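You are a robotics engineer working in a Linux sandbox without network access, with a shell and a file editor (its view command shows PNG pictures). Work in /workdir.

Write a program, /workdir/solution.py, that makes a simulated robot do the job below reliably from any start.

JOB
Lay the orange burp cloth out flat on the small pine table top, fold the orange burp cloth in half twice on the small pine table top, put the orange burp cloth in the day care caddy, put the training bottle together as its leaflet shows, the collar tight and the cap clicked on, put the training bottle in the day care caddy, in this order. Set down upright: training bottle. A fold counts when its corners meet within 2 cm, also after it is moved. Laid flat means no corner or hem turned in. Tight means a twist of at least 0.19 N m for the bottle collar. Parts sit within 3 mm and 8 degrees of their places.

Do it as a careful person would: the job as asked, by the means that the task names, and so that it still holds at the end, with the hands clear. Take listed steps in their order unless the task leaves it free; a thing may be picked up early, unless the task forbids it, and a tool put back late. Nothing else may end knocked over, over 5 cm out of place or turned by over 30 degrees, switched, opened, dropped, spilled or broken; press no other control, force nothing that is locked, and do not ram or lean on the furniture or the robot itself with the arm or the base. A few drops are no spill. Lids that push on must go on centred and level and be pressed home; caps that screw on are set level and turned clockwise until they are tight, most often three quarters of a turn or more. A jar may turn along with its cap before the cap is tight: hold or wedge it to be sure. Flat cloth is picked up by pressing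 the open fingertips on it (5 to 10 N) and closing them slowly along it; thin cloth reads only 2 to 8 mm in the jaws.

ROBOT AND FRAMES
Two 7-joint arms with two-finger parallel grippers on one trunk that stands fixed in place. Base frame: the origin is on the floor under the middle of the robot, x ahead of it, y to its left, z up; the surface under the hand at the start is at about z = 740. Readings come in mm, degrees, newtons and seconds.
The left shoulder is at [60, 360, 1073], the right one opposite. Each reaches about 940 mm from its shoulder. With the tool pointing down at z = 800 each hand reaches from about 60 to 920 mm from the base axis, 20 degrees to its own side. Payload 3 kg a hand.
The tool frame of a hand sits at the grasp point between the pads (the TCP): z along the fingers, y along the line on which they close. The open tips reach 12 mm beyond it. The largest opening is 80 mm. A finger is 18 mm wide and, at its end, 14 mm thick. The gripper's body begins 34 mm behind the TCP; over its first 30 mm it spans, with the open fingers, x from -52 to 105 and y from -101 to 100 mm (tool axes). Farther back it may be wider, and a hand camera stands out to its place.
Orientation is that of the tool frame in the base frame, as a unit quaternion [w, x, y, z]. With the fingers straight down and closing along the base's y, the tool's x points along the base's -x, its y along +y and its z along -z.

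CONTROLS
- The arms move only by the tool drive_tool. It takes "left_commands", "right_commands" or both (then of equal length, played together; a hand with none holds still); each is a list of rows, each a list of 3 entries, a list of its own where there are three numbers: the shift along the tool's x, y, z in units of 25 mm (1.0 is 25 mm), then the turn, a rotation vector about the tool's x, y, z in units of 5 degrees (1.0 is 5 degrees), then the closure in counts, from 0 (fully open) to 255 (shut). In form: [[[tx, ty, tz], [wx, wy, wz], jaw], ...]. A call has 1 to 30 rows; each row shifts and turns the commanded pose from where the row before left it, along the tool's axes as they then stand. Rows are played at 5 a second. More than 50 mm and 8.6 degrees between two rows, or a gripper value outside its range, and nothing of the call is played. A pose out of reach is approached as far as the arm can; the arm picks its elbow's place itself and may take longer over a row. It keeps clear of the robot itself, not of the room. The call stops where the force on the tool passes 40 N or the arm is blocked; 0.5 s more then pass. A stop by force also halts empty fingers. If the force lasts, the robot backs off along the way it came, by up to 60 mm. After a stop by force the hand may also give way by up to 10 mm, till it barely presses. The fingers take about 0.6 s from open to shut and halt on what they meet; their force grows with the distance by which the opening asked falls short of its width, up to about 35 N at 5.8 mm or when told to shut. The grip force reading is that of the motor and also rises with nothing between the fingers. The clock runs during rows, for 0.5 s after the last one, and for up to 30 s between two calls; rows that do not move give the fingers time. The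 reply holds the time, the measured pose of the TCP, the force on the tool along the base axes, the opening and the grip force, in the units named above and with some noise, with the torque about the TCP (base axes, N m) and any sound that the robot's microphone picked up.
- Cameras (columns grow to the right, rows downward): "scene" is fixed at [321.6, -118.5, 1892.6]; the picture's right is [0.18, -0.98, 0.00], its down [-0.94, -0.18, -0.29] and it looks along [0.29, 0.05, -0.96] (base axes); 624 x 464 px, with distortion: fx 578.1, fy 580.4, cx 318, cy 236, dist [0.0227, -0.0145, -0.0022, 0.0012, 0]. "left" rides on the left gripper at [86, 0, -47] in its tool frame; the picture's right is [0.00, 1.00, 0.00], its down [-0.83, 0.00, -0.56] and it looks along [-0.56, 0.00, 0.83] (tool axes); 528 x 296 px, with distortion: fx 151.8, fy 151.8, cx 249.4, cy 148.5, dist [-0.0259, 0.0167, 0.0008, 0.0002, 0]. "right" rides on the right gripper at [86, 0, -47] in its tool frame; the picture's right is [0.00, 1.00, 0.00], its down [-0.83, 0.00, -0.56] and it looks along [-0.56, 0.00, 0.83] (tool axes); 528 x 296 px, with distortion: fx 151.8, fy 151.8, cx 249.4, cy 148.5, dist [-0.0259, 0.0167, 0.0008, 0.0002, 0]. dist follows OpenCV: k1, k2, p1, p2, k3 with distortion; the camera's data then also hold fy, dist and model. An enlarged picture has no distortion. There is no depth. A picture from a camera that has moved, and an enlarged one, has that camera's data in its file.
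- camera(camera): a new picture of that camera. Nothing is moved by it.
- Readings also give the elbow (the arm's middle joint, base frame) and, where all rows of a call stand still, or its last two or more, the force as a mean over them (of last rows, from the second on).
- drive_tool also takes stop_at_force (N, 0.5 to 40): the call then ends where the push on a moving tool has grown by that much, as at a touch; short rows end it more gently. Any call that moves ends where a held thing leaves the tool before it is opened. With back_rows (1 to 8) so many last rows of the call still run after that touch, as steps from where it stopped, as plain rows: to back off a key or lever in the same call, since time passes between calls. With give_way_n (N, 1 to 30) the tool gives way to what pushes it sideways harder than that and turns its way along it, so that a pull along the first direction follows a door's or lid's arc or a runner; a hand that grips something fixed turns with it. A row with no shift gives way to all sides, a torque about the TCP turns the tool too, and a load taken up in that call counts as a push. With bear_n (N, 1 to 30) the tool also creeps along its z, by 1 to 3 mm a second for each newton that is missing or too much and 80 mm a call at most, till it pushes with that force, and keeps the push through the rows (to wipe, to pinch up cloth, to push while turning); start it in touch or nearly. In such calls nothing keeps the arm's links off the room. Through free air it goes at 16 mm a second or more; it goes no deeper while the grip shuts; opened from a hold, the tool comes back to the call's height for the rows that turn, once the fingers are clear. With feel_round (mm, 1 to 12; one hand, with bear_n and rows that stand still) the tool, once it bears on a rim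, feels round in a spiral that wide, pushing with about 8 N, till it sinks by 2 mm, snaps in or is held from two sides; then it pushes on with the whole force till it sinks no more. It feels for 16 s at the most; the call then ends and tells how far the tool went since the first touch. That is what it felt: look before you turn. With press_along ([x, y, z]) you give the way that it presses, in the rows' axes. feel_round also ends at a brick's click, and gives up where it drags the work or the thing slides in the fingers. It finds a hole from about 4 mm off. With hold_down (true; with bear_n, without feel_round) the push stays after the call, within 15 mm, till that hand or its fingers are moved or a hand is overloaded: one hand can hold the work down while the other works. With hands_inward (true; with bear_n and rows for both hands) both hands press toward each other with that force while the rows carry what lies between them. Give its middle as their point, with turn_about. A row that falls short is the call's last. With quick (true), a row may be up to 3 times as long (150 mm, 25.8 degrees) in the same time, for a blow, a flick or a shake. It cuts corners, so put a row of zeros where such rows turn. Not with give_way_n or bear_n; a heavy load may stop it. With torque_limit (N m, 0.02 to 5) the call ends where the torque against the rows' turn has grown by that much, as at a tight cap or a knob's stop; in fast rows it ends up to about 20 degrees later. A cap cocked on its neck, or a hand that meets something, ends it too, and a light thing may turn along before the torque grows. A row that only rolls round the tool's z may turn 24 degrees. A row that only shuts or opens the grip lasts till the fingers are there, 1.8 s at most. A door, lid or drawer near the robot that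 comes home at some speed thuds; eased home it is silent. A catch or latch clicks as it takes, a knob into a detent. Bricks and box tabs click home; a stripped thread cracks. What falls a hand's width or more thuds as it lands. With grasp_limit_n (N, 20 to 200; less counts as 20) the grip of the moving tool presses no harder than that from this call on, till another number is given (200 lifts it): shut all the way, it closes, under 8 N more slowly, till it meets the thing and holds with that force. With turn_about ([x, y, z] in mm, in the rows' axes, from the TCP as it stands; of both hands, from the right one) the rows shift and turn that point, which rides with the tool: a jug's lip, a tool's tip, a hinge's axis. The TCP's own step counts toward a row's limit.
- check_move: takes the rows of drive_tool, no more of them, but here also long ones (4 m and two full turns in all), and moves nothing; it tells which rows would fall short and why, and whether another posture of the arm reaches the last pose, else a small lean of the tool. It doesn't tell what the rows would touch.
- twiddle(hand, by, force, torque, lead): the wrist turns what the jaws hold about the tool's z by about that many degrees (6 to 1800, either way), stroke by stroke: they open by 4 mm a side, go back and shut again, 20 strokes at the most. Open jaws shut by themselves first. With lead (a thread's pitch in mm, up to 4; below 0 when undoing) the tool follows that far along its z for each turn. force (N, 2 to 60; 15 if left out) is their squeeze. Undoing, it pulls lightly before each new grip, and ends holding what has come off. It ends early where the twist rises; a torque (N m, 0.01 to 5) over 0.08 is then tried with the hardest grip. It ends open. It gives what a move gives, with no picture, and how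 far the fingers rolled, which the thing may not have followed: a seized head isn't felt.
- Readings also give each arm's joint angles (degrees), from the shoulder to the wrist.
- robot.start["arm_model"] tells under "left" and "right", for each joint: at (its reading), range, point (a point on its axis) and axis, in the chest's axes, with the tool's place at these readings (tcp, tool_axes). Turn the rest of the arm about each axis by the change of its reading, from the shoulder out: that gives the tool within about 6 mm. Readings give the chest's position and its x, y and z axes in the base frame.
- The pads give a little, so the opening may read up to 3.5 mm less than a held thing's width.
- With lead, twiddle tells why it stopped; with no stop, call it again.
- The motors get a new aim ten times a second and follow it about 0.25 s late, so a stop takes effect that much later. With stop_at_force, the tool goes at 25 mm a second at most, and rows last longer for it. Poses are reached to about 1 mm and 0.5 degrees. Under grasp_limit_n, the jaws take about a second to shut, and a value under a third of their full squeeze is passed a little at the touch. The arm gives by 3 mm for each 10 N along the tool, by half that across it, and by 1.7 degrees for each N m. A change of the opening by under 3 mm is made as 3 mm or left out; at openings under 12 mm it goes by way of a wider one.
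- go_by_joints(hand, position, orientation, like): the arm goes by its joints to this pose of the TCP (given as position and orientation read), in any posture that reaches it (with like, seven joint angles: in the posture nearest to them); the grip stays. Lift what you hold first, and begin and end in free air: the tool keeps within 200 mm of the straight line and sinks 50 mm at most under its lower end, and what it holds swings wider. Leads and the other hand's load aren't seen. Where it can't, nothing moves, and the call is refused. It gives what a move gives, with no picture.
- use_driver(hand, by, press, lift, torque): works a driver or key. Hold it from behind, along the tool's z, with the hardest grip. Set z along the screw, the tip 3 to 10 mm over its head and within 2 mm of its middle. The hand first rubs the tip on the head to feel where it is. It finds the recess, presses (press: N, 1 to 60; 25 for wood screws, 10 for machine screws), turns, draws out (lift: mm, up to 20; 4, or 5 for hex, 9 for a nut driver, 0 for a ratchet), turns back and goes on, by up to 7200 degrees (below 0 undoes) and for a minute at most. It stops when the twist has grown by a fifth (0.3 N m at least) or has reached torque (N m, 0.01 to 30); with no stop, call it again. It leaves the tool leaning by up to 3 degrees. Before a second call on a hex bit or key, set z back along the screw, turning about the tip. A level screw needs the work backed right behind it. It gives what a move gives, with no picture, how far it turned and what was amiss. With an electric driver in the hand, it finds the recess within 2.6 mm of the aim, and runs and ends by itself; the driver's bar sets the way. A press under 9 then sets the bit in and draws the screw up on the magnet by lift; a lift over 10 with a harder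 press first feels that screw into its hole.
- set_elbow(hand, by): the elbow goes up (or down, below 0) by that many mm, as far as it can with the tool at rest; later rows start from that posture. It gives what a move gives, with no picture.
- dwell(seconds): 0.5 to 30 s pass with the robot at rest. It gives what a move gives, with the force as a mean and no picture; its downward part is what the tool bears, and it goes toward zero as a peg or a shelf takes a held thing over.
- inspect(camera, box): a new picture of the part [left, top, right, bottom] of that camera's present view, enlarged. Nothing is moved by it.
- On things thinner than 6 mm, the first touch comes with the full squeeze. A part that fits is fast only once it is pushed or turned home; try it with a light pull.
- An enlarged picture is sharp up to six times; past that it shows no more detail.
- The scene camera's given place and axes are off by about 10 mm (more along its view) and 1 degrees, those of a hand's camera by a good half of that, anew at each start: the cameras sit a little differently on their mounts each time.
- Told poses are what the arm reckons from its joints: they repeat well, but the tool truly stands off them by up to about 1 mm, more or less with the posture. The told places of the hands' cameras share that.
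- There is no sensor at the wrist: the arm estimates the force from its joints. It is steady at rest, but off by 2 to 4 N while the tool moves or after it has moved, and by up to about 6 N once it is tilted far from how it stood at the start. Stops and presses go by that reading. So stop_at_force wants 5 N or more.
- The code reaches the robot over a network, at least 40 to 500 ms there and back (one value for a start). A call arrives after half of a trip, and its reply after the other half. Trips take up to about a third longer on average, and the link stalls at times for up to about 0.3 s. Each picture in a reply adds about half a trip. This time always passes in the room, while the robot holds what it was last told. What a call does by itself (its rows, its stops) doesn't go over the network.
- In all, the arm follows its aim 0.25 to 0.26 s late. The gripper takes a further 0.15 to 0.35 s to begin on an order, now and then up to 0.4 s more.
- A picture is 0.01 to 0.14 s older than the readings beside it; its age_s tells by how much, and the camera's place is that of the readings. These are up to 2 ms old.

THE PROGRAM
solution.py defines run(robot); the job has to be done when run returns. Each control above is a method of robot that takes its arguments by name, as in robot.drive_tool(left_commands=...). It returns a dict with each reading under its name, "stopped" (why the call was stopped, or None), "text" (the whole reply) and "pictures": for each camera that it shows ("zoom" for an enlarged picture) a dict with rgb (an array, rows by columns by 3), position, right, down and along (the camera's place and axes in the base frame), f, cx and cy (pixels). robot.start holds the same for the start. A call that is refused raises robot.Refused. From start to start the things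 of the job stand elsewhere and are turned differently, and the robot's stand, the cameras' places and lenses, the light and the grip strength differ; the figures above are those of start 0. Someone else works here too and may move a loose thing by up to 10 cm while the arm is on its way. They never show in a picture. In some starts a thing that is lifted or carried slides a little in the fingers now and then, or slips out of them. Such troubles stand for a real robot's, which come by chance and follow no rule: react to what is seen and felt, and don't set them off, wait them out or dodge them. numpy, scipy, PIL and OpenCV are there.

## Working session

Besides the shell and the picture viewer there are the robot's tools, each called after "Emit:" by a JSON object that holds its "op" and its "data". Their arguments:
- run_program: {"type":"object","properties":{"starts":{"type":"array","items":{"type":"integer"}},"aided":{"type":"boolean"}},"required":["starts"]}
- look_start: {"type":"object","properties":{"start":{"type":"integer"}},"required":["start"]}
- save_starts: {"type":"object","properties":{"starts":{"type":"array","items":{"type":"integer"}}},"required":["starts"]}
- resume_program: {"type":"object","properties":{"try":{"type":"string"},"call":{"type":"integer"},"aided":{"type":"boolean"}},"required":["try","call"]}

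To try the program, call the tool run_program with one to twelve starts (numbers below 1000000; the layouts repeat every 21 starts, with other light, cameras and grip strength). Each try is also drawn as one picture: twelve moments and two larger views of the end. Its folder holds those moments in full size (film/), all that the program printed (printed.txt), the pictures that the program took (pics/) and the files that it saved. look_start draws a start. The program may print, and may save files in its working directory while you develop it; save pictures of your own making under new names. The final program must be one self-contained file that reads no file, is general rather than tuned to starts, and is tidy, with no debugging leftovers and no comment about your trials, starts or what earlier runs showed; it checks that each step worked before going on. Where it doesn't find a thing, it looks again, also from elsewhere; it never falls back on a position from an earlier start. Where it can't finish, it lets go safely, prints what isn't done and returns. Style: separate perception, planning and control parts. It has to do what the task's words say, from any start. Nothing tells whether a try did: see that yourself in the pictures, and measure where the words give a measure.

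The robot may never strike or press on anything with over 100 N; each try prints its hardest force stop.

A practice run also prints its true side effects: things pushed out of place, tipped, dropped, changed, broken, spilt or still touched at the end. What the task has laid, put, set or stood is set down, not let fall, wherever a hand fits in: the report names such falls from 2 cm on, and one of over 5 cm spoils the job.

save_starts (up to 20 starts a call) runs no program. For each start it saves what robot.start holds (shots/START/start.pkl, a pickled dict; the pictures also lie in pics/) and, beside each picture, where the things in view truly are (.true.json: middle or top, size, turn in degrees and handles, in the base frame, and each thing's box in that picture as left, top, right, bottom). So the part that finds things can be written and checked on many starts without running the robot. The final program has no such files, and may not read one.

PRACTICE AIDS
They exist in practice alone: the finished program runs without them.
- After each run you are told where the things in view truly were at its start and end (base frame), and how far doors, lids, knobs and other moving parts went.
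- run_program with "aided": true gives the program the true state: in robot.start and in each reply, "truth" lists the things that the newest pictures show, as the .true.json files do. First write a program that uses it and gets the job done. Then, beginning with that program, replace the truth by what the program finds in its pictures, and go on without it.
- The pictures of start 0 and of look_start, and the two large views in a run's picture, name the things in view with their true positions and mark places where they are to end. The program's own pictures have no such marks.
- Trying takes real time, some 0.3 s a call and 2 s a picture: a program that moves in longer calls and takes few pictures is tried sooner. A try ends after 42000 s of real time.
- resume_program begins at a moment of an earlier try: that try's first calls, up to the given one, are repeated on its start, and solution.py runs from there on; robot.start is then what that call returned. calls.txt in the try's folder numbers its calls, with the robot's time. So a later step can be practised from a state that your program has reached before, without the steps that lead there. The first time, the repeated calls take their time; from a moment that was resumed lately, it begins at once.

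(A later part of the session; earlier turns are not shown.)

```bash
cd /workdir && cat src/70_cloth.py
```

```text
# ======================================================================================
# The job: the cloth
# ======================================================================================

STRIP_SIZE = CLOTH_SIZE * [0.5, 1.0]
FOLDED_SIZE = CLOTH_SIZE / 2
OVERHANG = 14.0


class ClothWork:
    """Spreads the cloth, folds it twice and lays it into the caddy."""

    def __init__(self, station):
        self.station, self.arms, self.eyes, self.scene = station, station.arms, station.eyes, station.scene
        self.cloth = None

    # ---------------------------------------------------------------- looking at it and sliding it

    def look(self, expected=None, yaw=0.0, distance=340.0):
        """Measures the cloth from above: close up where it is expected, else from high over the table."""
        self.station.rest(LEFT)
        if expected is not None:
            half = (expected.high - expected.low) / 2 + 45
            view = self.station.look_down(RIGHT, expected.centre, distance, yaw, 22.0, expected.centre, half)
            self.cloth = find_cloth(view, expected.centre, half)
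            if self.cloth is not None:
                return self.cloth
        x, y = max(self.scene.front + 230, 500.0), self.scene.table.centre[1]
        for lookout in ((x, y), (x - 100, y), (x + 80, y), (x, y - 150), (x, y + 150)):
            view = self.station.look_down(RIGHT, lookout, 440.0, 0.0, 20.0)
            rough = find_cloth(view, view.centre[:2], 450.0)
            if rough is not None:
                half = (rough.box.high - rough.box.low) / 2 + 25
                self.cloth = find_cloth(self.eyes.look(RIGHT, rough.box.centre, half), rough.box.centre, half) or rough
                return self.cloth
        raise Trouble("the cloth was not found")

    def press(self, starts, opening):
        """Sets the fingertips on the cloth, unless a last look shows that it has moved; returns whether it did."""
        for hand, start in starts.items():
            self.station.travel(hand, pose(start, HOVER_Z, start[3], start[4:]), opening)
        if any(cloth_has_moved(self.eyes.look(hand), self.cloth, start[:2]) for hand, start in starts.items()):
            return False
        self.arms.move_together({hand: shifted(start, dz=36) for hand, start in starts.items()}, step=25.0)
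        self.arms.try_move({hand: [shifted(start, dz=12)] for hand, start in starts.items()}, step=8.0)
        for hand in starts:
            self.station.touch_down(hand, ON_CLOTH_Z - 15)
        return True

    def slide(self, ways, opening, step):
        """Presses on the cloth at the first pose of each way and slides it through the others."""
        if not self.press({hand: way[0] for hand, way in ways.items()}, opening):
            return
        self.arms.hold(ways, 2, bear_n=5)
        for leg in range(1, len(next(iter(ways.values())))):
            goals = {hand: [pose(way[leg], self.arms.pose(hand)[2], way[leg][3])] for hand, way in ways.items()}
            self.arms.try_move(goals, step=step, turn=4.0, bear_n=5)
        self.station.lift(ways, HOVER_Z - ON_CLOTH_Z)

    # ---------------------------------------------------------------- spreading it

    def lies_flat(self):
        corners = self.cloth.corners
        sides = np.linalg.norm(np.roll(corners, -1, axis=0) - corners, axis=1)
        diagonals = np.linalg.norm(corners[:2] - corners[2:], axis=1)
        return (self.cloth.area > 0.965 * CLOTH_SIZE.prod() and np.abs(sides - np.tile(CLOTH_SIZE, 2)).max() < 8
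                and diagonals.min() > np.linalg.norm(CLOTH_SIZE) - 10)

    def lay_flat(self):
        """Pulls opposite corners apart, one diagonal at a time, till the cloth lies flat where it is to be folded."""
        flat = plan_flat_cloth(self.scene)
        self.look()
        for _ in range(8):
            misses = np.linalg.norm(self.cloth.corners - flat.corners, axis=1)
            if self.lies_flat() and misses.max() < 25 and self.cloth.box.low[1] > flat.low[1] - 9:
                return
            corners = self.cloth.corners
            diagonals = [np.linalg.norm(corners[i] - corners[i + 2]) for i in (0, 1)]
            first = diagonals[0] - misses[[0, 2]].max() < diagonals[1] - misses[[1, 3]].max()
            pair = {RIGHT: 0, LEFT: 2} if first else {RIGHT: 1, LEFT: 3}
            self.slide(plan_corner_pull(self.scene, self.cloth, flat, pair), 0.0, 6.0)
            self.look(flat, distance=380.0)
        raise Trouble("the cloth did not come to lie flat")

    # ---------------------------------------------------------------- folding it

    def pinch(self, hands, opening):
        """Closes the fingertips along the cloth that they press on; returns whether all hands hold some of it."""
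        self.arms.hold(hands, 3, bear_n=11, grasp_limit_n=200)
        for _ in range(3):
            widths = [*np.arange(opening - 8, 1, -8.0), 0.0, 0.0, 0.0]
            still = {hand: [((0, 0, 0), (0, 0, 0), width) for width in widths] for hand in hands}
            if self.arms.drive(still, bear_n=11) is None:
                break
            opening = max(self.arms.opening(hand) for hand in hands)
        return all(self.arms.opening(hand) > 0.6 for hand in hands)

    def pinched_evenly(self, hand):
        """Whether the two halves reach equally far from the pinch, with no pleat in either."""
        here, view = self.arms.pose(hand), self.eyes.look(hand)
        start = here[:2] - 6 * heading(here[3])
        near, far = (find_hem(view, start, self.cloth.box.yaw + turn, 16.0) for turn in (180.0, 0.0))
        return min(near, far) > 106 and abs(far - near - 6) < 10

    def fold_once(self):
        """Lifts the cloth by its middle line and lays the two hanging halves down on each other."""
        for _ in range(5):
            ways = plan_first_fold(self.cloth)
            if self.press({hand: way[0] for hand, way in ways.items()}, 48.0):
                if self.pinch(ways, 48.0) and all(self.pinched_evenly(hand) for hand in ways):
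                    break
                self.arms.set_opening(ways, 48.0, rows=3, bear_n=5)
                self.station.lift(ways, HOVER_Z - ON_CLOTH_Z)
            self.lay_flat()
        else:
            raise Trouble("the cloth could not be pinched up evenly")
        self.arms.try_move({hand: [shifted(way[0], dz=10)] for hand, way in ways.items()}, step=5.0)
        for leg in range(1, len(ways[RIGHT]) - 1):
            self.arms.try_move({hand: [way[leg]] for hand, way in ways.items()}, step=14.0)
        self.arms.set_opening(ways, 14.0)
        self.arms.try_move({hand: way[-1:] for hand, way in ways.items()}, step=6.0)
        self.station.lift(ways, 130.0)
        self.check_fold(self.look(Box(self.cloth.box.centre + [10, 0], STRIP_SIZE)), STRIP_SIZE)

    @staticmethod
    def check_fold(cloth, size):
        if np.abs(np.sort(cloth.box.size) - size).max() > 20 or cloth.area < 0.85 * size.prod():
            raise Trouble("the corners of the fold do not meet")

    def turn_to_edge(self, turn):
        """Turns the cloth by about that angle so that it lies lengthways, its near hems just over the front edge."""
        length, y = self.cloth.box.size.max(), max(self.scene.caddy.high[1] + 135, -110.0)
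        pivot = np.array([self.scene.front + max(length / 2, 150.0), max(y, self.scene.caddy.high[1] + length / 2 + 30)])
        for _ in range(6):
            box = self.cloth.box
            lengthways = box.yaw + (0.0 if box.size[0] > box.size[1] else 90.0)
            turn = wrap(-lengthways, turn, 180.0)
            goal = np.array([self.scene.front - OVERHANG + box.size.max() / 2, y])
            if abs(turn) < 20:
                overhang = self.measure_overhang()
                if abs(turn) < 2.5 and abs(overhang - OVERHANG) < 3 and abs(box.centre[1] - y) < 20:
                    return overhang
                goal[0] = box.centre[0] + overhang - OVERHANG
            way = [(box.centre, 0.0)] + [(pivot, 0.1 * turn), (pivot, turn)] * int(abs(turn) >= 20) + [(goal, turn)]
            self.slide({RIGHT: [pose(xy, ON_CLOTH_Z, yaw) for xy, yaw in way]}, 78.0, 8.0 if abs(turn) >= 20 else 3.0)
            turn = turn if np.linalg.norm(self.arms.pose(RIGHT)[:2] - box.centre) < 1 else 0.0
            self.look(Box(goal, np.sort(box.size)[::-1]), 90.0, 280.0)
        raise Trouble("the cloth could not be brought to the table's edge")

    def measure_overhang(self):
        """How far the hems stand out over the front edge, seen from straight above it."""
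        box = self.cloth.box
        edge = np.array([self.scene.front, box.centre[1]])
        view = self.station.look_down(RIGHT, np.maximum(edge, [270, -999]), 230.0, 90.0, 22.0, edge, np.array([60, 135]))
        self.scene.table.centre[0] += find_front_edge(view, self.scene.table, edge[1]) - self.scene.front
        return find_hem(view, np.array([self.scene.front + 60, edge[1]]), 180.0, 100.0) - 60

    def scoop(self, y):
        """Grips the overhanging hems from below and above; returns where the fingertips are, or None if it missed."""
        for roll in (25.0, 22.0, 19.0, 16.0):
            tips = plan_scoop(self.scene.front, y, roll)
            way = [scooping(tip, roll, FULL_OPENING) for tip in tips]
            self.station.travel(RIGHT, way[0], FULL_OPENING)
            if self.arms.can_follow(RIGHT, [shifted(p, dx=-4) for p in way]):
                break
        else:
            raise Trouble("the table's front edge is out of reach")
        self.arms.move(RIGHT, way[1], step=20.0)
        if self.arms.try_move({RIGHT: way[2:]}, step=7.0) is None:
            widths = list(np.linspace(FULL_OPENING, 0, 9)[1:])
            self.arms.follow({RIGHT: [scooping(tips[-1], roll, w) for w in [FULL_OPENING] * 2 + widths]},
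                             widths + [0.0, 0.0], grasp_limit_n=200)
            if self.arms.opening(RIGHT) > 1.0:
                return tips[-1]
            self.arms.set_opening([RIGHT], 30.0)
        here = self.arms.pose(RIGHT)
        self.arms.try_move({RIGHT: [shifted(here, dx=min(0.0, way[0][0] - here[0]), dz=15), way[0]]}, step=10.0)
        return None

    def scoop_at_edge(self, turn, corner, aside):
        """Turns the hems to the edge and grips them that far left of a corner; returns the tips and the overhang."""
        for _ in range(3):
            overhang = self.turn_to_edge(turn)
            held = self.scoop(self.cloth.corners[corner, 1] + aside)
            if held is not None:
                return held, overhang
            turn = 0.0
            self.look(self.cloth.box, 90.0, 280.0)
        raise Trouble("the cloth's hems could not be gripped")

    def fold_again(self):
        """Takes one end of the strip and rolls it over onto the other end."""
        held, overhang = self.scoop_at_edge(90.0, 0, 56.0)
        far_corner = self.cloth.corners[1]
        goal = np.array([far_corner[0] - overhang - 7.5, far_corner[1] + 58, TABLE_Z + 16])
        self.arms.try_move({RIGHT: plan_second_fold(held, goal)}, step=16.0, turn=7.0)
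        self.arms.set_opening([RIGHT], 50.0, rows=2)
        self.arms.try_move({RIGHT: [shifted(self.arms.pose(RIGHT), dx=48)]}, step=7.0)
        self.station.lift([RIGHT], 100.0)
        self.check_fold(self.look(Box(far_corner + [-93, 68], FOLDED_SIZE[::-1]), 90.0, 280.0), FOLDED_SIZE)

    # ---------------------------------------------------------------- packing it

    def pack(self):
        """Takes the folded cloth by all its hems, so that they stay together, and lays it into the caddy."""
        self.station.locate_caddy()
        held, overhang = self.scoop_at_edge(180.0, 3, -52.0)
        up = [scooping(held + [ahead, 0, rise], roll)
              for ahead, rise, roll in ((10, 50, 10), (60, 120, 0), (130, 175, 0), (150, 250, 0))]
        self.arms.try_move({RIGHT: up}, step=16.0)
        way = plan_laying_in(self.scene.caddy, FOLDED_SIZE[1] - overhang - 7.5)
        self.arms.move(RIGHT, way[0], step=25.0)
        self.arms.try_move({RIGHT: way[1:-1]}, step=12.0)
        self.arms.set_opening([RIGHT], 44.0)
        self.arms.try_move({RIGHT: way[-1:]}, step=7.0)
        self.station.lift([RIGHT], 150.0)
        centre = self.scene.caddy.point(0.3, 0)
        view = self.station.look_down(RIGHT, centre, 300.0, 90.0, 22.0, centre, np.array([170, 120]))
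        self.cloth = find_cloth(view, self.scene.caddy.centre, CADDY_SIZE / 2 + 10, CADDY_FLOOR_Z + 6)
        if self.cloth is None or self.scene.caddy.distance(self.cloth.outline).max() > 0:
            raise Trouble("the cloth does not lie in the caddy")
        self.check_fold(self.cloth, FOLDED_SIZE)
```

```bash
cd /workdir && cat src/30_vision.py src/40_things.py
```

```text
# ======================================================================================
# Perception: cameras and colours
# ======================================================================================

@dataclass(frozen=True)
class Colour:
    """A sector in the plane of log(red/green) and log(blue/green), with the pine top at its origin."""
    hue: float
    spread: float
    weakest: float
    strongest: float = 9.0


def ramp(value, threshold, width):
    return np.clip(0.5 + (value - threshold) / width, 0, 1)


class Grid:
    """A level lattice of points over a rectangle; the first index runs along x, the second along y."""

    def __init__(self, low, high, pitch):
        self.low, self.pitch = np.array(low, float), pitch
        steps = [np.arange(a, b, pitch) for a, b in zip(low, high)]
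        self.xy = np.stack(np.meshgrid(*steps, indexing="ij"), -1)

    @classmethod
    def around(cls, centre, half, pitch):
        return cls(np.asarray(centre)[:2] - half, np.asarray(centre)[:2] + half + pitch / 2, pitch)

    def locate(self, pixels):
        """Positions of OpenCV's (column, row) points in an image over this grid."""
        return self.low + self.pitch * np.asarray(pixels, float).reshape(-1, 2)[:, ::-1]

    def best(self, scores):
        """The position and the value of the highest score."""
        index = np.unravel_index(np.nan_to_num(scores, nan=-1e9).argmax(), scores.shape)
        return self.xy[index], scores[index]


class View:
    """A hand camera's picture. mount is the camera's error of place and turn, wood the pine top's tint."""

    def __init__(self, picture, mount=np.zeros(6), wood=np.zeros(2)):
        told = np.array([picture["right"], picture["down"], picture["along"]], float)
        self.axes = Rotation.from_rotvec(mount[3:], degrees=True).as_matrix() @ told
        self.centre = picture["pose"][:3] - (TCP_IN_CAMERA + mount[:3]) @ self.axes
        self.focal = np.array([picture["f"], picture.get("fy", picture["f"])], float)
        self.principal = np.array([picture["cx"], picture["cy"]], float)
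        self.distortion = np.array(picture.get("dist", np.zeros(5)), float)
        self.rgb, self.wood = np.asarray(picture["rgb"], np.float32), wood

    @cached_property
    def log_colour(self):
        return np.log(cv2.GaussianBlur(self.rgb, (0, 0), 0.7) + 6.0)

    @cached_property
    def tint(self):
        return (self.log_colour[..., [0, 2]] - self.log_colour[..., [1]] - self.wood).astype(np.float32)

    def likeness(self, colour):
        """For each pixel, from 0 to 1, how well it has that colour."""
        strength = np.linalg.norm(self.tint, axis=2)
        off_hue = np.abs(wrap(np.degrees(np.arctan2(self.tint[..., 1], self.tint[..., 0])) - colour.hue))
        return (ramp(strength, colour.weakest, colour.weakest) * ramp(-strength, -colour.strongest, 0.15)
                * ramp(-off_hue, -colour.spread, 15.0))

    @cached_property
    def wooden(self):
        """For each pixel, from 0 to 1, how well it looks like the pine top."""
        tinted = ramp(-np.linalg.norm(self.tint, axis=2), -0.16, 0.1)
        light = self.log_colour[..., 1]
        usual = np.percentile(light[tinted >= min(0.5, tinted.max())], 70)
        return tinted * ramp(light, usual - 0.4, 0.5)

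    def project(self, xy, z):
        """Pixels of the points xy (..., 2) at height z; far off the picture for points that are out of view."""
        local = (xy - self.centre[:2]) @ self.axes[:, :2].T + np.multiply.outer(z - self.centre[2], self.axes[:, 2])
        depth = np.maximum(local[..., 2], 1e-3)
        x, y = np.clip(local[..., 0] / depth, -3, 3), np.clip(local[..., 1] / depth, -3, 3)
        k1, k2, p1, p2, k3 = self.distortion
        r2 = x * x + y * y
        gain = 1 + r2 * (k1 + r2 * (k2 + r2 * k3))
        bent = np.stack([x * gain + 2 * p1 * x * y + p2 * (r2 + 2 * x * x),
                         y * gain + p1 * (r2 + 2 * y * y) + 2 * p2 * x * y], -1)
        return bent * self.focal + self.principal

    def sample(self, image, xy, z=TABLE_Z, lowest=BEYOND_FINGERS):
        """The values of image at the points xy (..., 2) at height z; NaN where the camera cannot see them."""
        pixels = self.project(xy, z).astype(np.float32)
        rows = max(1, int(self.principal[1] + lowest * self.focal[1]))
        values = cv2.remap(np.ascontiguousarray(image[:rows], np.float32), pixels.reshape(-1, pixels.shape[-2], 2),
                           None, cv2.INTER_LINEAR, borderValue=(np.nan,) * 4)
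        return values.reshape(pixels.shape[:-1] + image.shape[2:])


def find_wood_tint(pictures):
    """The commonest warm tint straight under the camera, which is that of the pine top."""
    views = [View(picture) for picture in pictures]
    tints = np.concatenate([v.sample(v.tint, Grid.around(v.centre + [120, 0, 0], 250, 4.0).xy).reshape(-1, 2)
                            for v in views])
    tints = tints[np.isfinite(tints[:, 0])]
    warm = tints[(tints[:, 1] < -0.18) & (tints[:, 0] < 0.36)]
    if len(warm) < 500:
        raise Trouble("a hand camera does not see the pine table")
    tint = np.median(warm, axis=0)
    for _ in range(5):
        tint = np.mean(tints[np.linalg.norm(tints - tint, axis=1) < 0.1], axis=0)
    return tint


def blur_within(values, valid, sigma):
    weight = cv2.GaussianBlur(valid.astype(np.float32), (0, 0), sigma)
    return cv2.GaussianBlur(np.where(valid, values, 0).astype(np.float32), (0, 0), sigma) / (weight + 1e-6)


def find_mount_shift(pictures):
    """How far the black finger pads stand off their usual place before the camera, in pictures of the open hand."""
    top, left = int(pictures[0]["cy"]) + 15, int(pictures[0]["cx"]) - 135
    bright = np.max([np.mean(p["rgb"], axis=2) for p in pictures], axis=0)[top:top + 115, left:left + 270]
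    dark = ndimage.binary_opening(bright < 0.47 * np.median(bright), iterations=2)
    blobs = sorted(cv2.findContours(dark.astype(np.uint8), cv2.RETR_EXTERNAL, cv2.CHAIN_APPROX_NONE)[0],
                   key=cv2.contourArea)[-2:]
    if len(blobs) < 2 or cv2.contourArea(blobs[0]) < 350:
        raise Trouble("a hand camera does not see its finger pads")
    moments = [cv2.moments(cv2.convexHull(blob)) for blob in blobs]
    pixels = np.array([[m["m10"] / m["m00"] + left, m["m01"] / m["m00"] + top] for m in moments])
    view = View(pictures[0])
    slopes = cv2.undistortPoints((pixels - view.principal)[:, None] / view.focal, np.eye(3), view.distortion)[:, 0]
    depth = PAD_SPACING / np.linalg.norm(slopes[0] - slopes[1])
    return depth * np.append(slopes.mean(0), 1.0) - PADS_IN_CAMERA


def plane_motion(picture, xy):
    """How the table points xy seem to move for each degree that the camera is turned on its mount, (..., 2, 3)."""
    view = View(picture)
    rays = np.dstack([xy - view.centre[:2], np.full(xy.shape[:2], TABLE_Z - view.centre[2])]) @ view.axes.T
    columns = []
    for change in np.eye(6)[3:] * 0.1:
        moved = View(picture, change)
        aims = rays @ moved.axes
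        seen_at = moved.centre[:2] + aims[..., :2] * (TABLE_Z - moved.centre[2]) / aims[..., 2:]
        columns.append((seen_at - xy) / 0.1)
    return np.stack(columns, -1)


def find_mount_error(pictures, wood):
    """How the camera really sits on its hand; its turn is the one at which the table looks alike from all poses."""
    views = [View(picture, wood=wood) for picture in pictures]
    grid = Grid.around(views[0].centre + [100, 0, 0], 360, 3.0)
    motions = [plane_motion(picture, grid.xy) for picture in pictures]
    prior = np.eye(3) / 0.6 ** 2
    mount = np.append(find_mount_shift(pictures), np.zeros(3))
    for sigma in (4, 4, 4, 2, 2, 2, 1, 1, 1, 1):
        details, slopes, usable = [], [], []
        for picture, view in zip(pictures, views):
            planes = View(picture, mount).sample(np.dstack([view.tint, view.log_colour[..., 1]]), grid.xy)
            wooden = np.linalg.norm(planes[..., :2], axis=2) < 0.17
            if sigma > 2:
                valid, values = np.isfinite(planes[..., 0]), wooden * 0.3
                near_wood = cv2.GaussianBlur(wooden.astype(np.float32), (0, 0), 3 * sigma) > 0.6
            else:
                valid, values = ndimage.binary_erosion(wooden, iterations=2), planes[..., 2]
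                near_wood = valid
            details.append(blur_within(values, valid, sigma) - blur_within(values, valid, 3 * sigma))
            slopes.append(np.stack(np.gradient(details[-1], grid.pitch), -1))
            usable.append(ndimage.binary_erosion(valid, iterations=2 * sigma) & near_wood)
        normal, pull = np.zeros((3, 3)), np.zeros(3)
        for a, b in combinations(range(len(pictures)), 2):
            both = usable[a] & usable[b]
            if both.sum() < 100:
                continue
            miss = (details[a] - details[b])[both]
            change = np.einsum("ni,nij->nj", (slopes[a] + slopes[b])[both] / 2, motions[a][both] - motions[b][both])
            weight = 1 / (miss ** 2 + 4 * np.median(miss ** 2) + 1e-9) / (4 * sigma ** 2)
            normal += change.T @ (change * weight[:, None])
            pull += change.T @ (miss * weight)
        mount[3:] += np.linalg.solve(normal + prior, pull - prior @ mount[3:])
    return mount


class Eyes:
    """Takes calibrated pictures with the hand cameras."""

    SIZE = np.array([528, 296])

    def __init__(self, robot, arms):
        self.robot, self.arms = robot, arms
        self.calibration = {}

    def picture(self, hand, box=None):
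        reply = self.robot.camera(camera=hand) if box is None else self.robot.inspect(camera=hand, box=box)
        return {**reply["pictures"][hand if box is None else "zoom"], "pose": self.arms.pose(hand)}

    def calibrate(self, hand, pictures):
        """Learns a camera from pictures of the table; returns them as views."""
        wood = find_wood_tint(pictures)
        self.calibration[hand] = (find_mount_error(pictures, wood), wood, pictures[0])
        return [View(picture, *self.calibration[hand][:2]) for picture in pictures]

    def look(self, hand, xy=None, half=None, heights=(TABLE_Z,)):
        """The whole view, or the part of it that holds a rectangle about xy at these heights."""
        mount, wood, sample = self.calibration[hand]
        if xy is None:
            return View(self.picture(hand), mount, wood)
        here = self.arms.pose(hand)
        right, down, along = CAMERA_AXES @ tool_axes(here).T
        whole = View({**sample, "pose": here, "right": right, "down": down, "along": along}, mount)
        corners = np.asarray(xy) + half * np.array([[1, 1], [1, -1], [-1, 1], [-1, -1]])
        pixels = np.clip(np.concatenate([whole.project(corners, z) for z in heights]), 0, self.SIZE)
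        size = self.SIZE * np.clip(np.max(np.ptp(pixels, axis=0) / self.SIZE), 1 / 6, 1)
        low = np.clip((pixels.min(0) + pixels.max(0) - size) / 2, 0, self.SIZE - size)
        return View(self.picture(hand, [int(v) for v in (*low, *(low + size))]), mount, wood)


# ======================================================================================
# Perception: the things of the job
# ======================================================================================

TABLE_SIZE = np.array([720.0, 935.0])
CADDY_SIZE, CADDY_RIM_Z, CADDY_FLOOR_Z, CADDY_WALL = np.array([340.0, 210.0]), 800.0, 744.0, 4.0
LEAFLET_SIZE, LEAFLET_HEIGHT = np.array([192.0, 420.0]), 265.0
CLOTH_SIZE = np.array([272.0, 372.0])
CLOTH, CADDY, PAPER = Colour(-35, 25, 0.2), Colour(120, 22, 0.33, 0.8), Colour(112, 35, 0.18, 0.65)


@dataclass(frozen=True)
class Part:
    """A round part of the bottle. profile lists (radius, height) pairs; span is its farthest reach from its axis."""
    name: str
    colour: Colour
    profile: tuple
    span: float
    height: float


BOTTLE = Part("bottle", Colour(115, 30, 0.13, 0.42), ((32, 0), (32, 4), (28.8, 76), (20.7, 98)), 32, 98)
BAND = Part("name band", Colour(3, 25, 0.35), ((32.7, 0), (32.7, 18)), 33, 18)
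RING = Part("handle ring", Colour(-141, 30, 0.25), ((30, 0), (30, 5)), 58, 34)
VENT = Part("air vent", Colour(130, 20, 0.6), ((16.5, 0), (20.5, 10), (20.5, 12), (11.5, 22)), 21, 22)
NIPPLE = Part("nipple", Colour(-70, 18, 0.19), ((20.5, 0), (20.5, 2.5), (5.7, 34)), 21, 37)
COLLAR = Part("collar", Colour(75, 20, 0.55), ((26.2, 0), (26.2, 18), (22.4, 24)), 27, 24)
CAP = Part("cap", Colour(66, 25, 0.22, 0.62), ((25.5, 0), (25.5, 12), (17, 43)), 27, 43)
PARTS = (BOTTLE, BAND, RING, VENT, NIPPLE, COLLAR, CAP)


@dataclass
class Box:
    """A level rectangle."""
    centre: np.ndarray
    size: np.ndarray
    yaw: float = 0.0

    def point(self, along, across):
        """The point at these fractions, from -1 to 1, of the half size."""
        return self.centre + turned(np.stack(np.broadcast_arrays(along, across), -1) * self.size / 2, self.yaw)

    def distance(self, xy):
        """How far points lie outside the rectangle; below 0 inside it."""
        beyond = np.abs(turned(np.asarray(xy) - self.centre, -self.yaw)) - self.size / 2
        return np.linalg.norm(np.maximum(beyond, 0), axis=-1) + np.minimum(beyond.max(-1), 0)

    @property
    def corners(self):
        return self.point(np.array([-1, 1, 1, -1]), np.array([-1, -1, 1, 1]))

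    @property
    def low(self):
        return self.corners.min(0)

    @property
    def high(self):
        return self.corners.max(0)


def mean_of_seen(values, least, axis=-1):
    """The mean of the values that are not NaN; NaN where those are fewer than least."""
    seen = np.isfinite(values).sum(axis)
    return np.where(seen >= least, np.nansum(values, axis) / np.maximum(seen, 1), np.nan)


def top_view(views, images, grid, z=TABLE_Z):
    """The mean of the views' images over a grid; NaN where no view reaches."""
    return mean_of_seen(np.array([view.sample(image, grid.xy, z) for view, image in zip(views, images)]), 1, axis=0)


def blurred(view, image, xy, z, millimetres):
    sigma = millimetres * view.focal[0] / np.linalg.norm(view.centre - [*xy, z])
    return cv2.GaussianBlur(image.astype(np.float32), (0, 0), max(sigma, 0.3))


def edge_contrast(view, image, points, normals, z, margin, lowest=BEYOND_FINGERS):
    """The mean drop of image across an outline of points (..., n, 2) with outward normals."""
    contrast = (view.sample(image, points - margin * normals, z, lowest)
                - view.sample(image, points + margin * normals, z, lowest))
    return mean_of_seen(contrast, 0.6 * points.shape[-2])


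def find_step(profile, positions):
    """Where a profile rises most steeply, and by how much."""
    rise = np.nan_to_num(np.convolve(profile, [1, 1, 1, 0, -1, -1, -1], "same") / 3)
    rise[:3] = rise[-3:] = 0
    peak = rise.argmax()
    weights = np.maximum(rise - 0.5 * rise[peak], 0) * (np.abs(np.arange(len(rise)) - peak) < 4)
    return np.sum(weights * positions) / max(weights.sum(), 1e-9), rise[peak]


def find_table(views):
    """The pine top, from its front edge and its left edge."""
    grid = Grid((120, -520), (1000, 620), 2.0)
    wood = top_view(views, [view.wooden for view in views], grid)
    middle = np.abs(grid.xy[0, :, 1]) < 280
    front, front_step = find_step(mean_of_seen(wood[:, middle], 40), grid.xy[:, 0, 0])
    near = (grid.xy[:, 0, 0] > front + 10) & (grid.xy[:, 0, 0] < front + 380)
    left, left_step = find_step(-mean_of_seen(wood[near][:, grid.xy[0, :, 1] > 150], 40, axis=0),
                                grid.xy[0, grid.xy[0, :, 1] > 150, 1])
    if min(front_step, left_step) < 0.3:
        return None
    return Box(np.array([front, left]) + TABLE_SIZE * [0.5, -0.5], TABLE_SIZE)


def find_front_edge(view, table, y):
    """The x of the table's front edge, from a close view of its bare stretches near y."""
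    grid = Grid((table.low[0] - 20, y - 140), (table.low[0] + 20, y + 140), 0.8)
    covered = np.nan_to_num(view.sample(view.likeness(CLOTH), grid.xy)).max(0) > 0.5
    wood = view.sample(view.wooden, grid.xy)[:, ~ndimage.binary_dilation(covered, iterations=12)]
    edge, step = find_step(mean_of_seen(wood, 20), grid.xy[:, 0, 0])
    return edge if step > 0.3 else table.low[0]


def fit_box(views, images, start, outline, z, reach, swing):
    """Shifts and turns the rectangle start till the images drop along outline: (fractions, outward normals)."""
    box, (fractions, normals) = start, outline
    for pitch, turn in ((8.0, 3.0), (2.0, 1.0), (0.7, 0.3)):
        grid, margin = Grid.around(box.centre, reach, pitch), max(pitch, 2.0)
        smooth = [blurred(view, image, box.centre, z, 0.6 * margin) for view, image in zip(views, images)]
        fits = []
        for yaw in box.yaw + np.arange(-swing, swing + turn / 2, turn):
            points = grid.xy[..., None, :] + turned(fractions * box.size / 2, yaw)
            scores = [edge_contrast(view, image, points, turned(normals, yaw), z, margin)
                      for view, image in zip(views, smooth)]
            fits.append((*grid.best(mean_of_seen(np.array(scores), (len(views) + 1) // 2, axis=0)), yaw))
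        centre, score, yaw = max(fits, key=lambda fit: np.nan_to_num(fit[1]))
        box, reach, swing = Box(centre, box.size, yaw), 1.5 * pitch, turn
    return box if score > 0.2 else None


def sides(*spans):
    """The outline for fit_box from (outward normal, from, to) for each side that is to be used."""
    points = [np.array(normal) + np.outer(np.linspace(a, b, int(12 * (b - a)) + 2), np.abs(normal[::-1]))
              for normal, a, b in spans]
    return np.concatenate(points), np.concatenate([np.tile(s[0], (len(p), 1)) for s, p in zip(spans, points)])


def find_caddy(views, table):
    images = [view.likeness(CADDY) for view in views]
    grid = Grid(table.low, table.high, 5.0)
    filled = ndimage.uniform_filter(np.nan_to_num(top_view(views, images, grid, CADDY_RIM_Z)), CADDY_SIZE // 5,
                                    mode="constant")
    start = Box(grid.best(np.where(grid.xy[..., 1] < table.centre[1] - 100, filled, 0))[0], CADDY_SIZE)
    outline = sides(((0, 1), -0.8, 0.8), ((0, -1), -0.8, 0.8), ((1, 0), -0.7, 0.7), ((-1, 0), -0.7, 0.7))
    return fit_box(views, images, start, outline, CADDY_RIM_Z, 56.0, 24.0)


def find_leaflet(views, table):
    """The footprint of the standing leaflet, from its lower front edge."""
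    start = Box(table.centre + [200.0, 0.0], LEAFLET_SIZE)
    outline = sides(((-1, 0), -0.98, 0.98), ((0, 1), -0.95, -0.8), ((0, -1), -0.95, -0.8))
    return fit_box(views, [view.likeness(PAPER) for view in views], start, outline, TABLE_Z, 160.0, 21.0)


def outline_match(view, image, part, places, base_z, margin, lowest=BEYOND_FINGERS):
    """How well image draws the outline of a part that stands at base_z, for each of its places (..., 2)."""
    radii, heights = np.array(part.profile, float).T
    drop = view.centre[2] - base_z
    gains = drop / np.maximum(drop - heights, 1.0)
    normals = heading(np.arange(0.0, 360.0, 15.0)).T
    offsets = places - view.centre[:2]
    outermost = (gains * ((offsets @ normals.T)[..., None] + radii)).argmax(-1)
    rim = view.centre[:2] + gains[outermost, None] * (offsets[..., None, :] + radii[outermost, None] * normals)
    return edge_contrast(view, image, rim, normals, base_z, margin, lowest)


def find_part(views, part, low, high, base_z=TABLE_Z, lowest=BEYOND_FINGERS):
    """The place of an upright part's axis between the corners low and high, and how well its outline fits there."""
    images = [view.likeness(part.colour) for view in views]
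    grid = Grid(low, high, 4.0)
    for margin in (4.0, 1.5):
        middle = grid.xy.mean((0, 1))
        scores = [outline_match(view, blurred(view, image, middle, base_z, 0.6 * margin), part, grid.xy, base_z,
                                margin, lowest) for view, image in zip(views, images)]
        place, score = grid.best(mean_of_seen(np.array(scores), (len(views) + 1) // 2, axis=0))
        grid = Grid.around(place, 5.0, 0.25)
    return place, np.nan_to_num(score)


def find_handles(views, place, base_z=TABLE_Z):
    """The direction of the ring's handles, as a bearing."""
    angles, scores = np.arange(0.0, 180.0, 2.0), []
    for view in views:
        image = blurred(view, view.likeness(RING.colour), place, base_z, 1.5)
        scores += [view.sample(image, place + radius * heading(angles).T, base_z + height)
                   for radius, height in ((36, 4), (-36, 4), (42, 6), (-42, 6))]
    return angles[np.nan_to_num(scores).sum(0).argmax()]


@dataclass
class Cloth:
    """The cloth as seen from above. Its corners run near right, far right, far left, near left."""
    outline: np.ndarray
    area: float
    box: Box
    corners: np.ndarray


def find_cloth(view, centre, half, z=TABLE_Z + 3):
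    """The cloth, if all of it is in view within half of centre."""
    grid = Grid.around(centre, half, 1.0)
    likeness = view.sample(view.likeness(CLOTH), grid.xy, z)
    mask = cv2.morphologyEx((np.nan_to_num(likeness) > 0.5).astype(np.uint8), cv2.MORPH_OPEN, np.ones((3, 3)))
    mask = cv2.morphologyEx(mask, cv2.MORPH_CLOSE, cv2.getStructuringElement(cv2.MORPH_ELLIPSE, (13, 13)))
    contours = cv2.findContours(mask, cv2.RETR_EXTERNAL, cv2.CHAIN_APPROX_NONE)[0]
    contour = max(contours, key=cv2.contourArea, default=None)
    if contour is None or cv2.contourArea(contour) < 0.1 * CLOTH_SIZE.prod():
        return None
    unseen = ndimage.binary_dilation(np.isnan(likeness), iterations=3, border_value=1)
    if unseen[contour[:, 0, 1], contour[:, 0, 0]].any():
        return None
    outline = grid.locate(contour)
    middle, size, angle = cv2.minAreaRect(outline.astype(np.float32))
    yaw = wrap(angle, period=90.0)
    box = Box(np.array(middle), np.array(size if abs(wrap(angle - yaw, period=180.0)) < 45 else size[::-1]), yaw)
    return Cloth(outline, cv2.contourArea(contour), box, find_corners(outline))


def find_corners(outline):
    """The ends of the longest diagonal and the points farthest from it on either side."""
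    hull = cv2.convexHull(outline.astype(np.float32))[:, 0].astype(float)
    lengths = np.linalg.norm(hull[:, None] - hull, axis=2)
    first, second = hull[list(np.unravel_index(lengths.argmax(), lengths.shape))]
    aside = (hull - first) @ turned(second - first, 90.0)
    corners = np.array([first, hull[aside.argmin()], second, hull[aside.argmax()]])
    offsets = corners - corners.mean(0)
    return np.roll(corners, -np.argmin([abs(wrap(bearing(o) + 135.0)) for o in offsets]), axis=0)


def find_hem(view, start, direction, width):
    """How far the cloth reaches from start in a direction, as a mean over a band of that width."""
    steps = np.arange(0.0, 150.0, 0.5)
    points = start + turned(np.stack(np.meshgrid(steps, np.arange(-width / 2, width / 2, 0.5)), -1), direction)
    covered = np.nan_to_num(view.sample(view.likeness(CLOTH), points, TABLE_Z + 2, WHOLE_PICTURE)) > 0.5
    return np.mean((ndimage.binary_opening(covered, iterations=2) * steps).max(1))


def cloth_has_moved(view, cloth, centre):
    """Whether the cloth's outline near centre differs from what it was."""
    grid = Grid.around(centre, 90.0, 3.0)
    seen = view.sample(view.likeness(CLOTH), grid.xy, TABLE_Z + 3)
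    known = np.zeros(seen.shape, np.uint8)
    cv2.fillPoly(known, [np.round((cloth.outline - grid.low) / grid.pitch).astype(np.int32)[:, ::-1]], 1)
    missing = ndimage.binary_erosion(known, iterations=3, border_value=1) & (seen < 0.2)
    extra = ~ndimage.binary_dilation(known, iterations=8) & (seen > 0.8)
    return ndimage.binary_opening(missing | extra, iterations=1).sum() * grid.pitch ** 2 > 500
```

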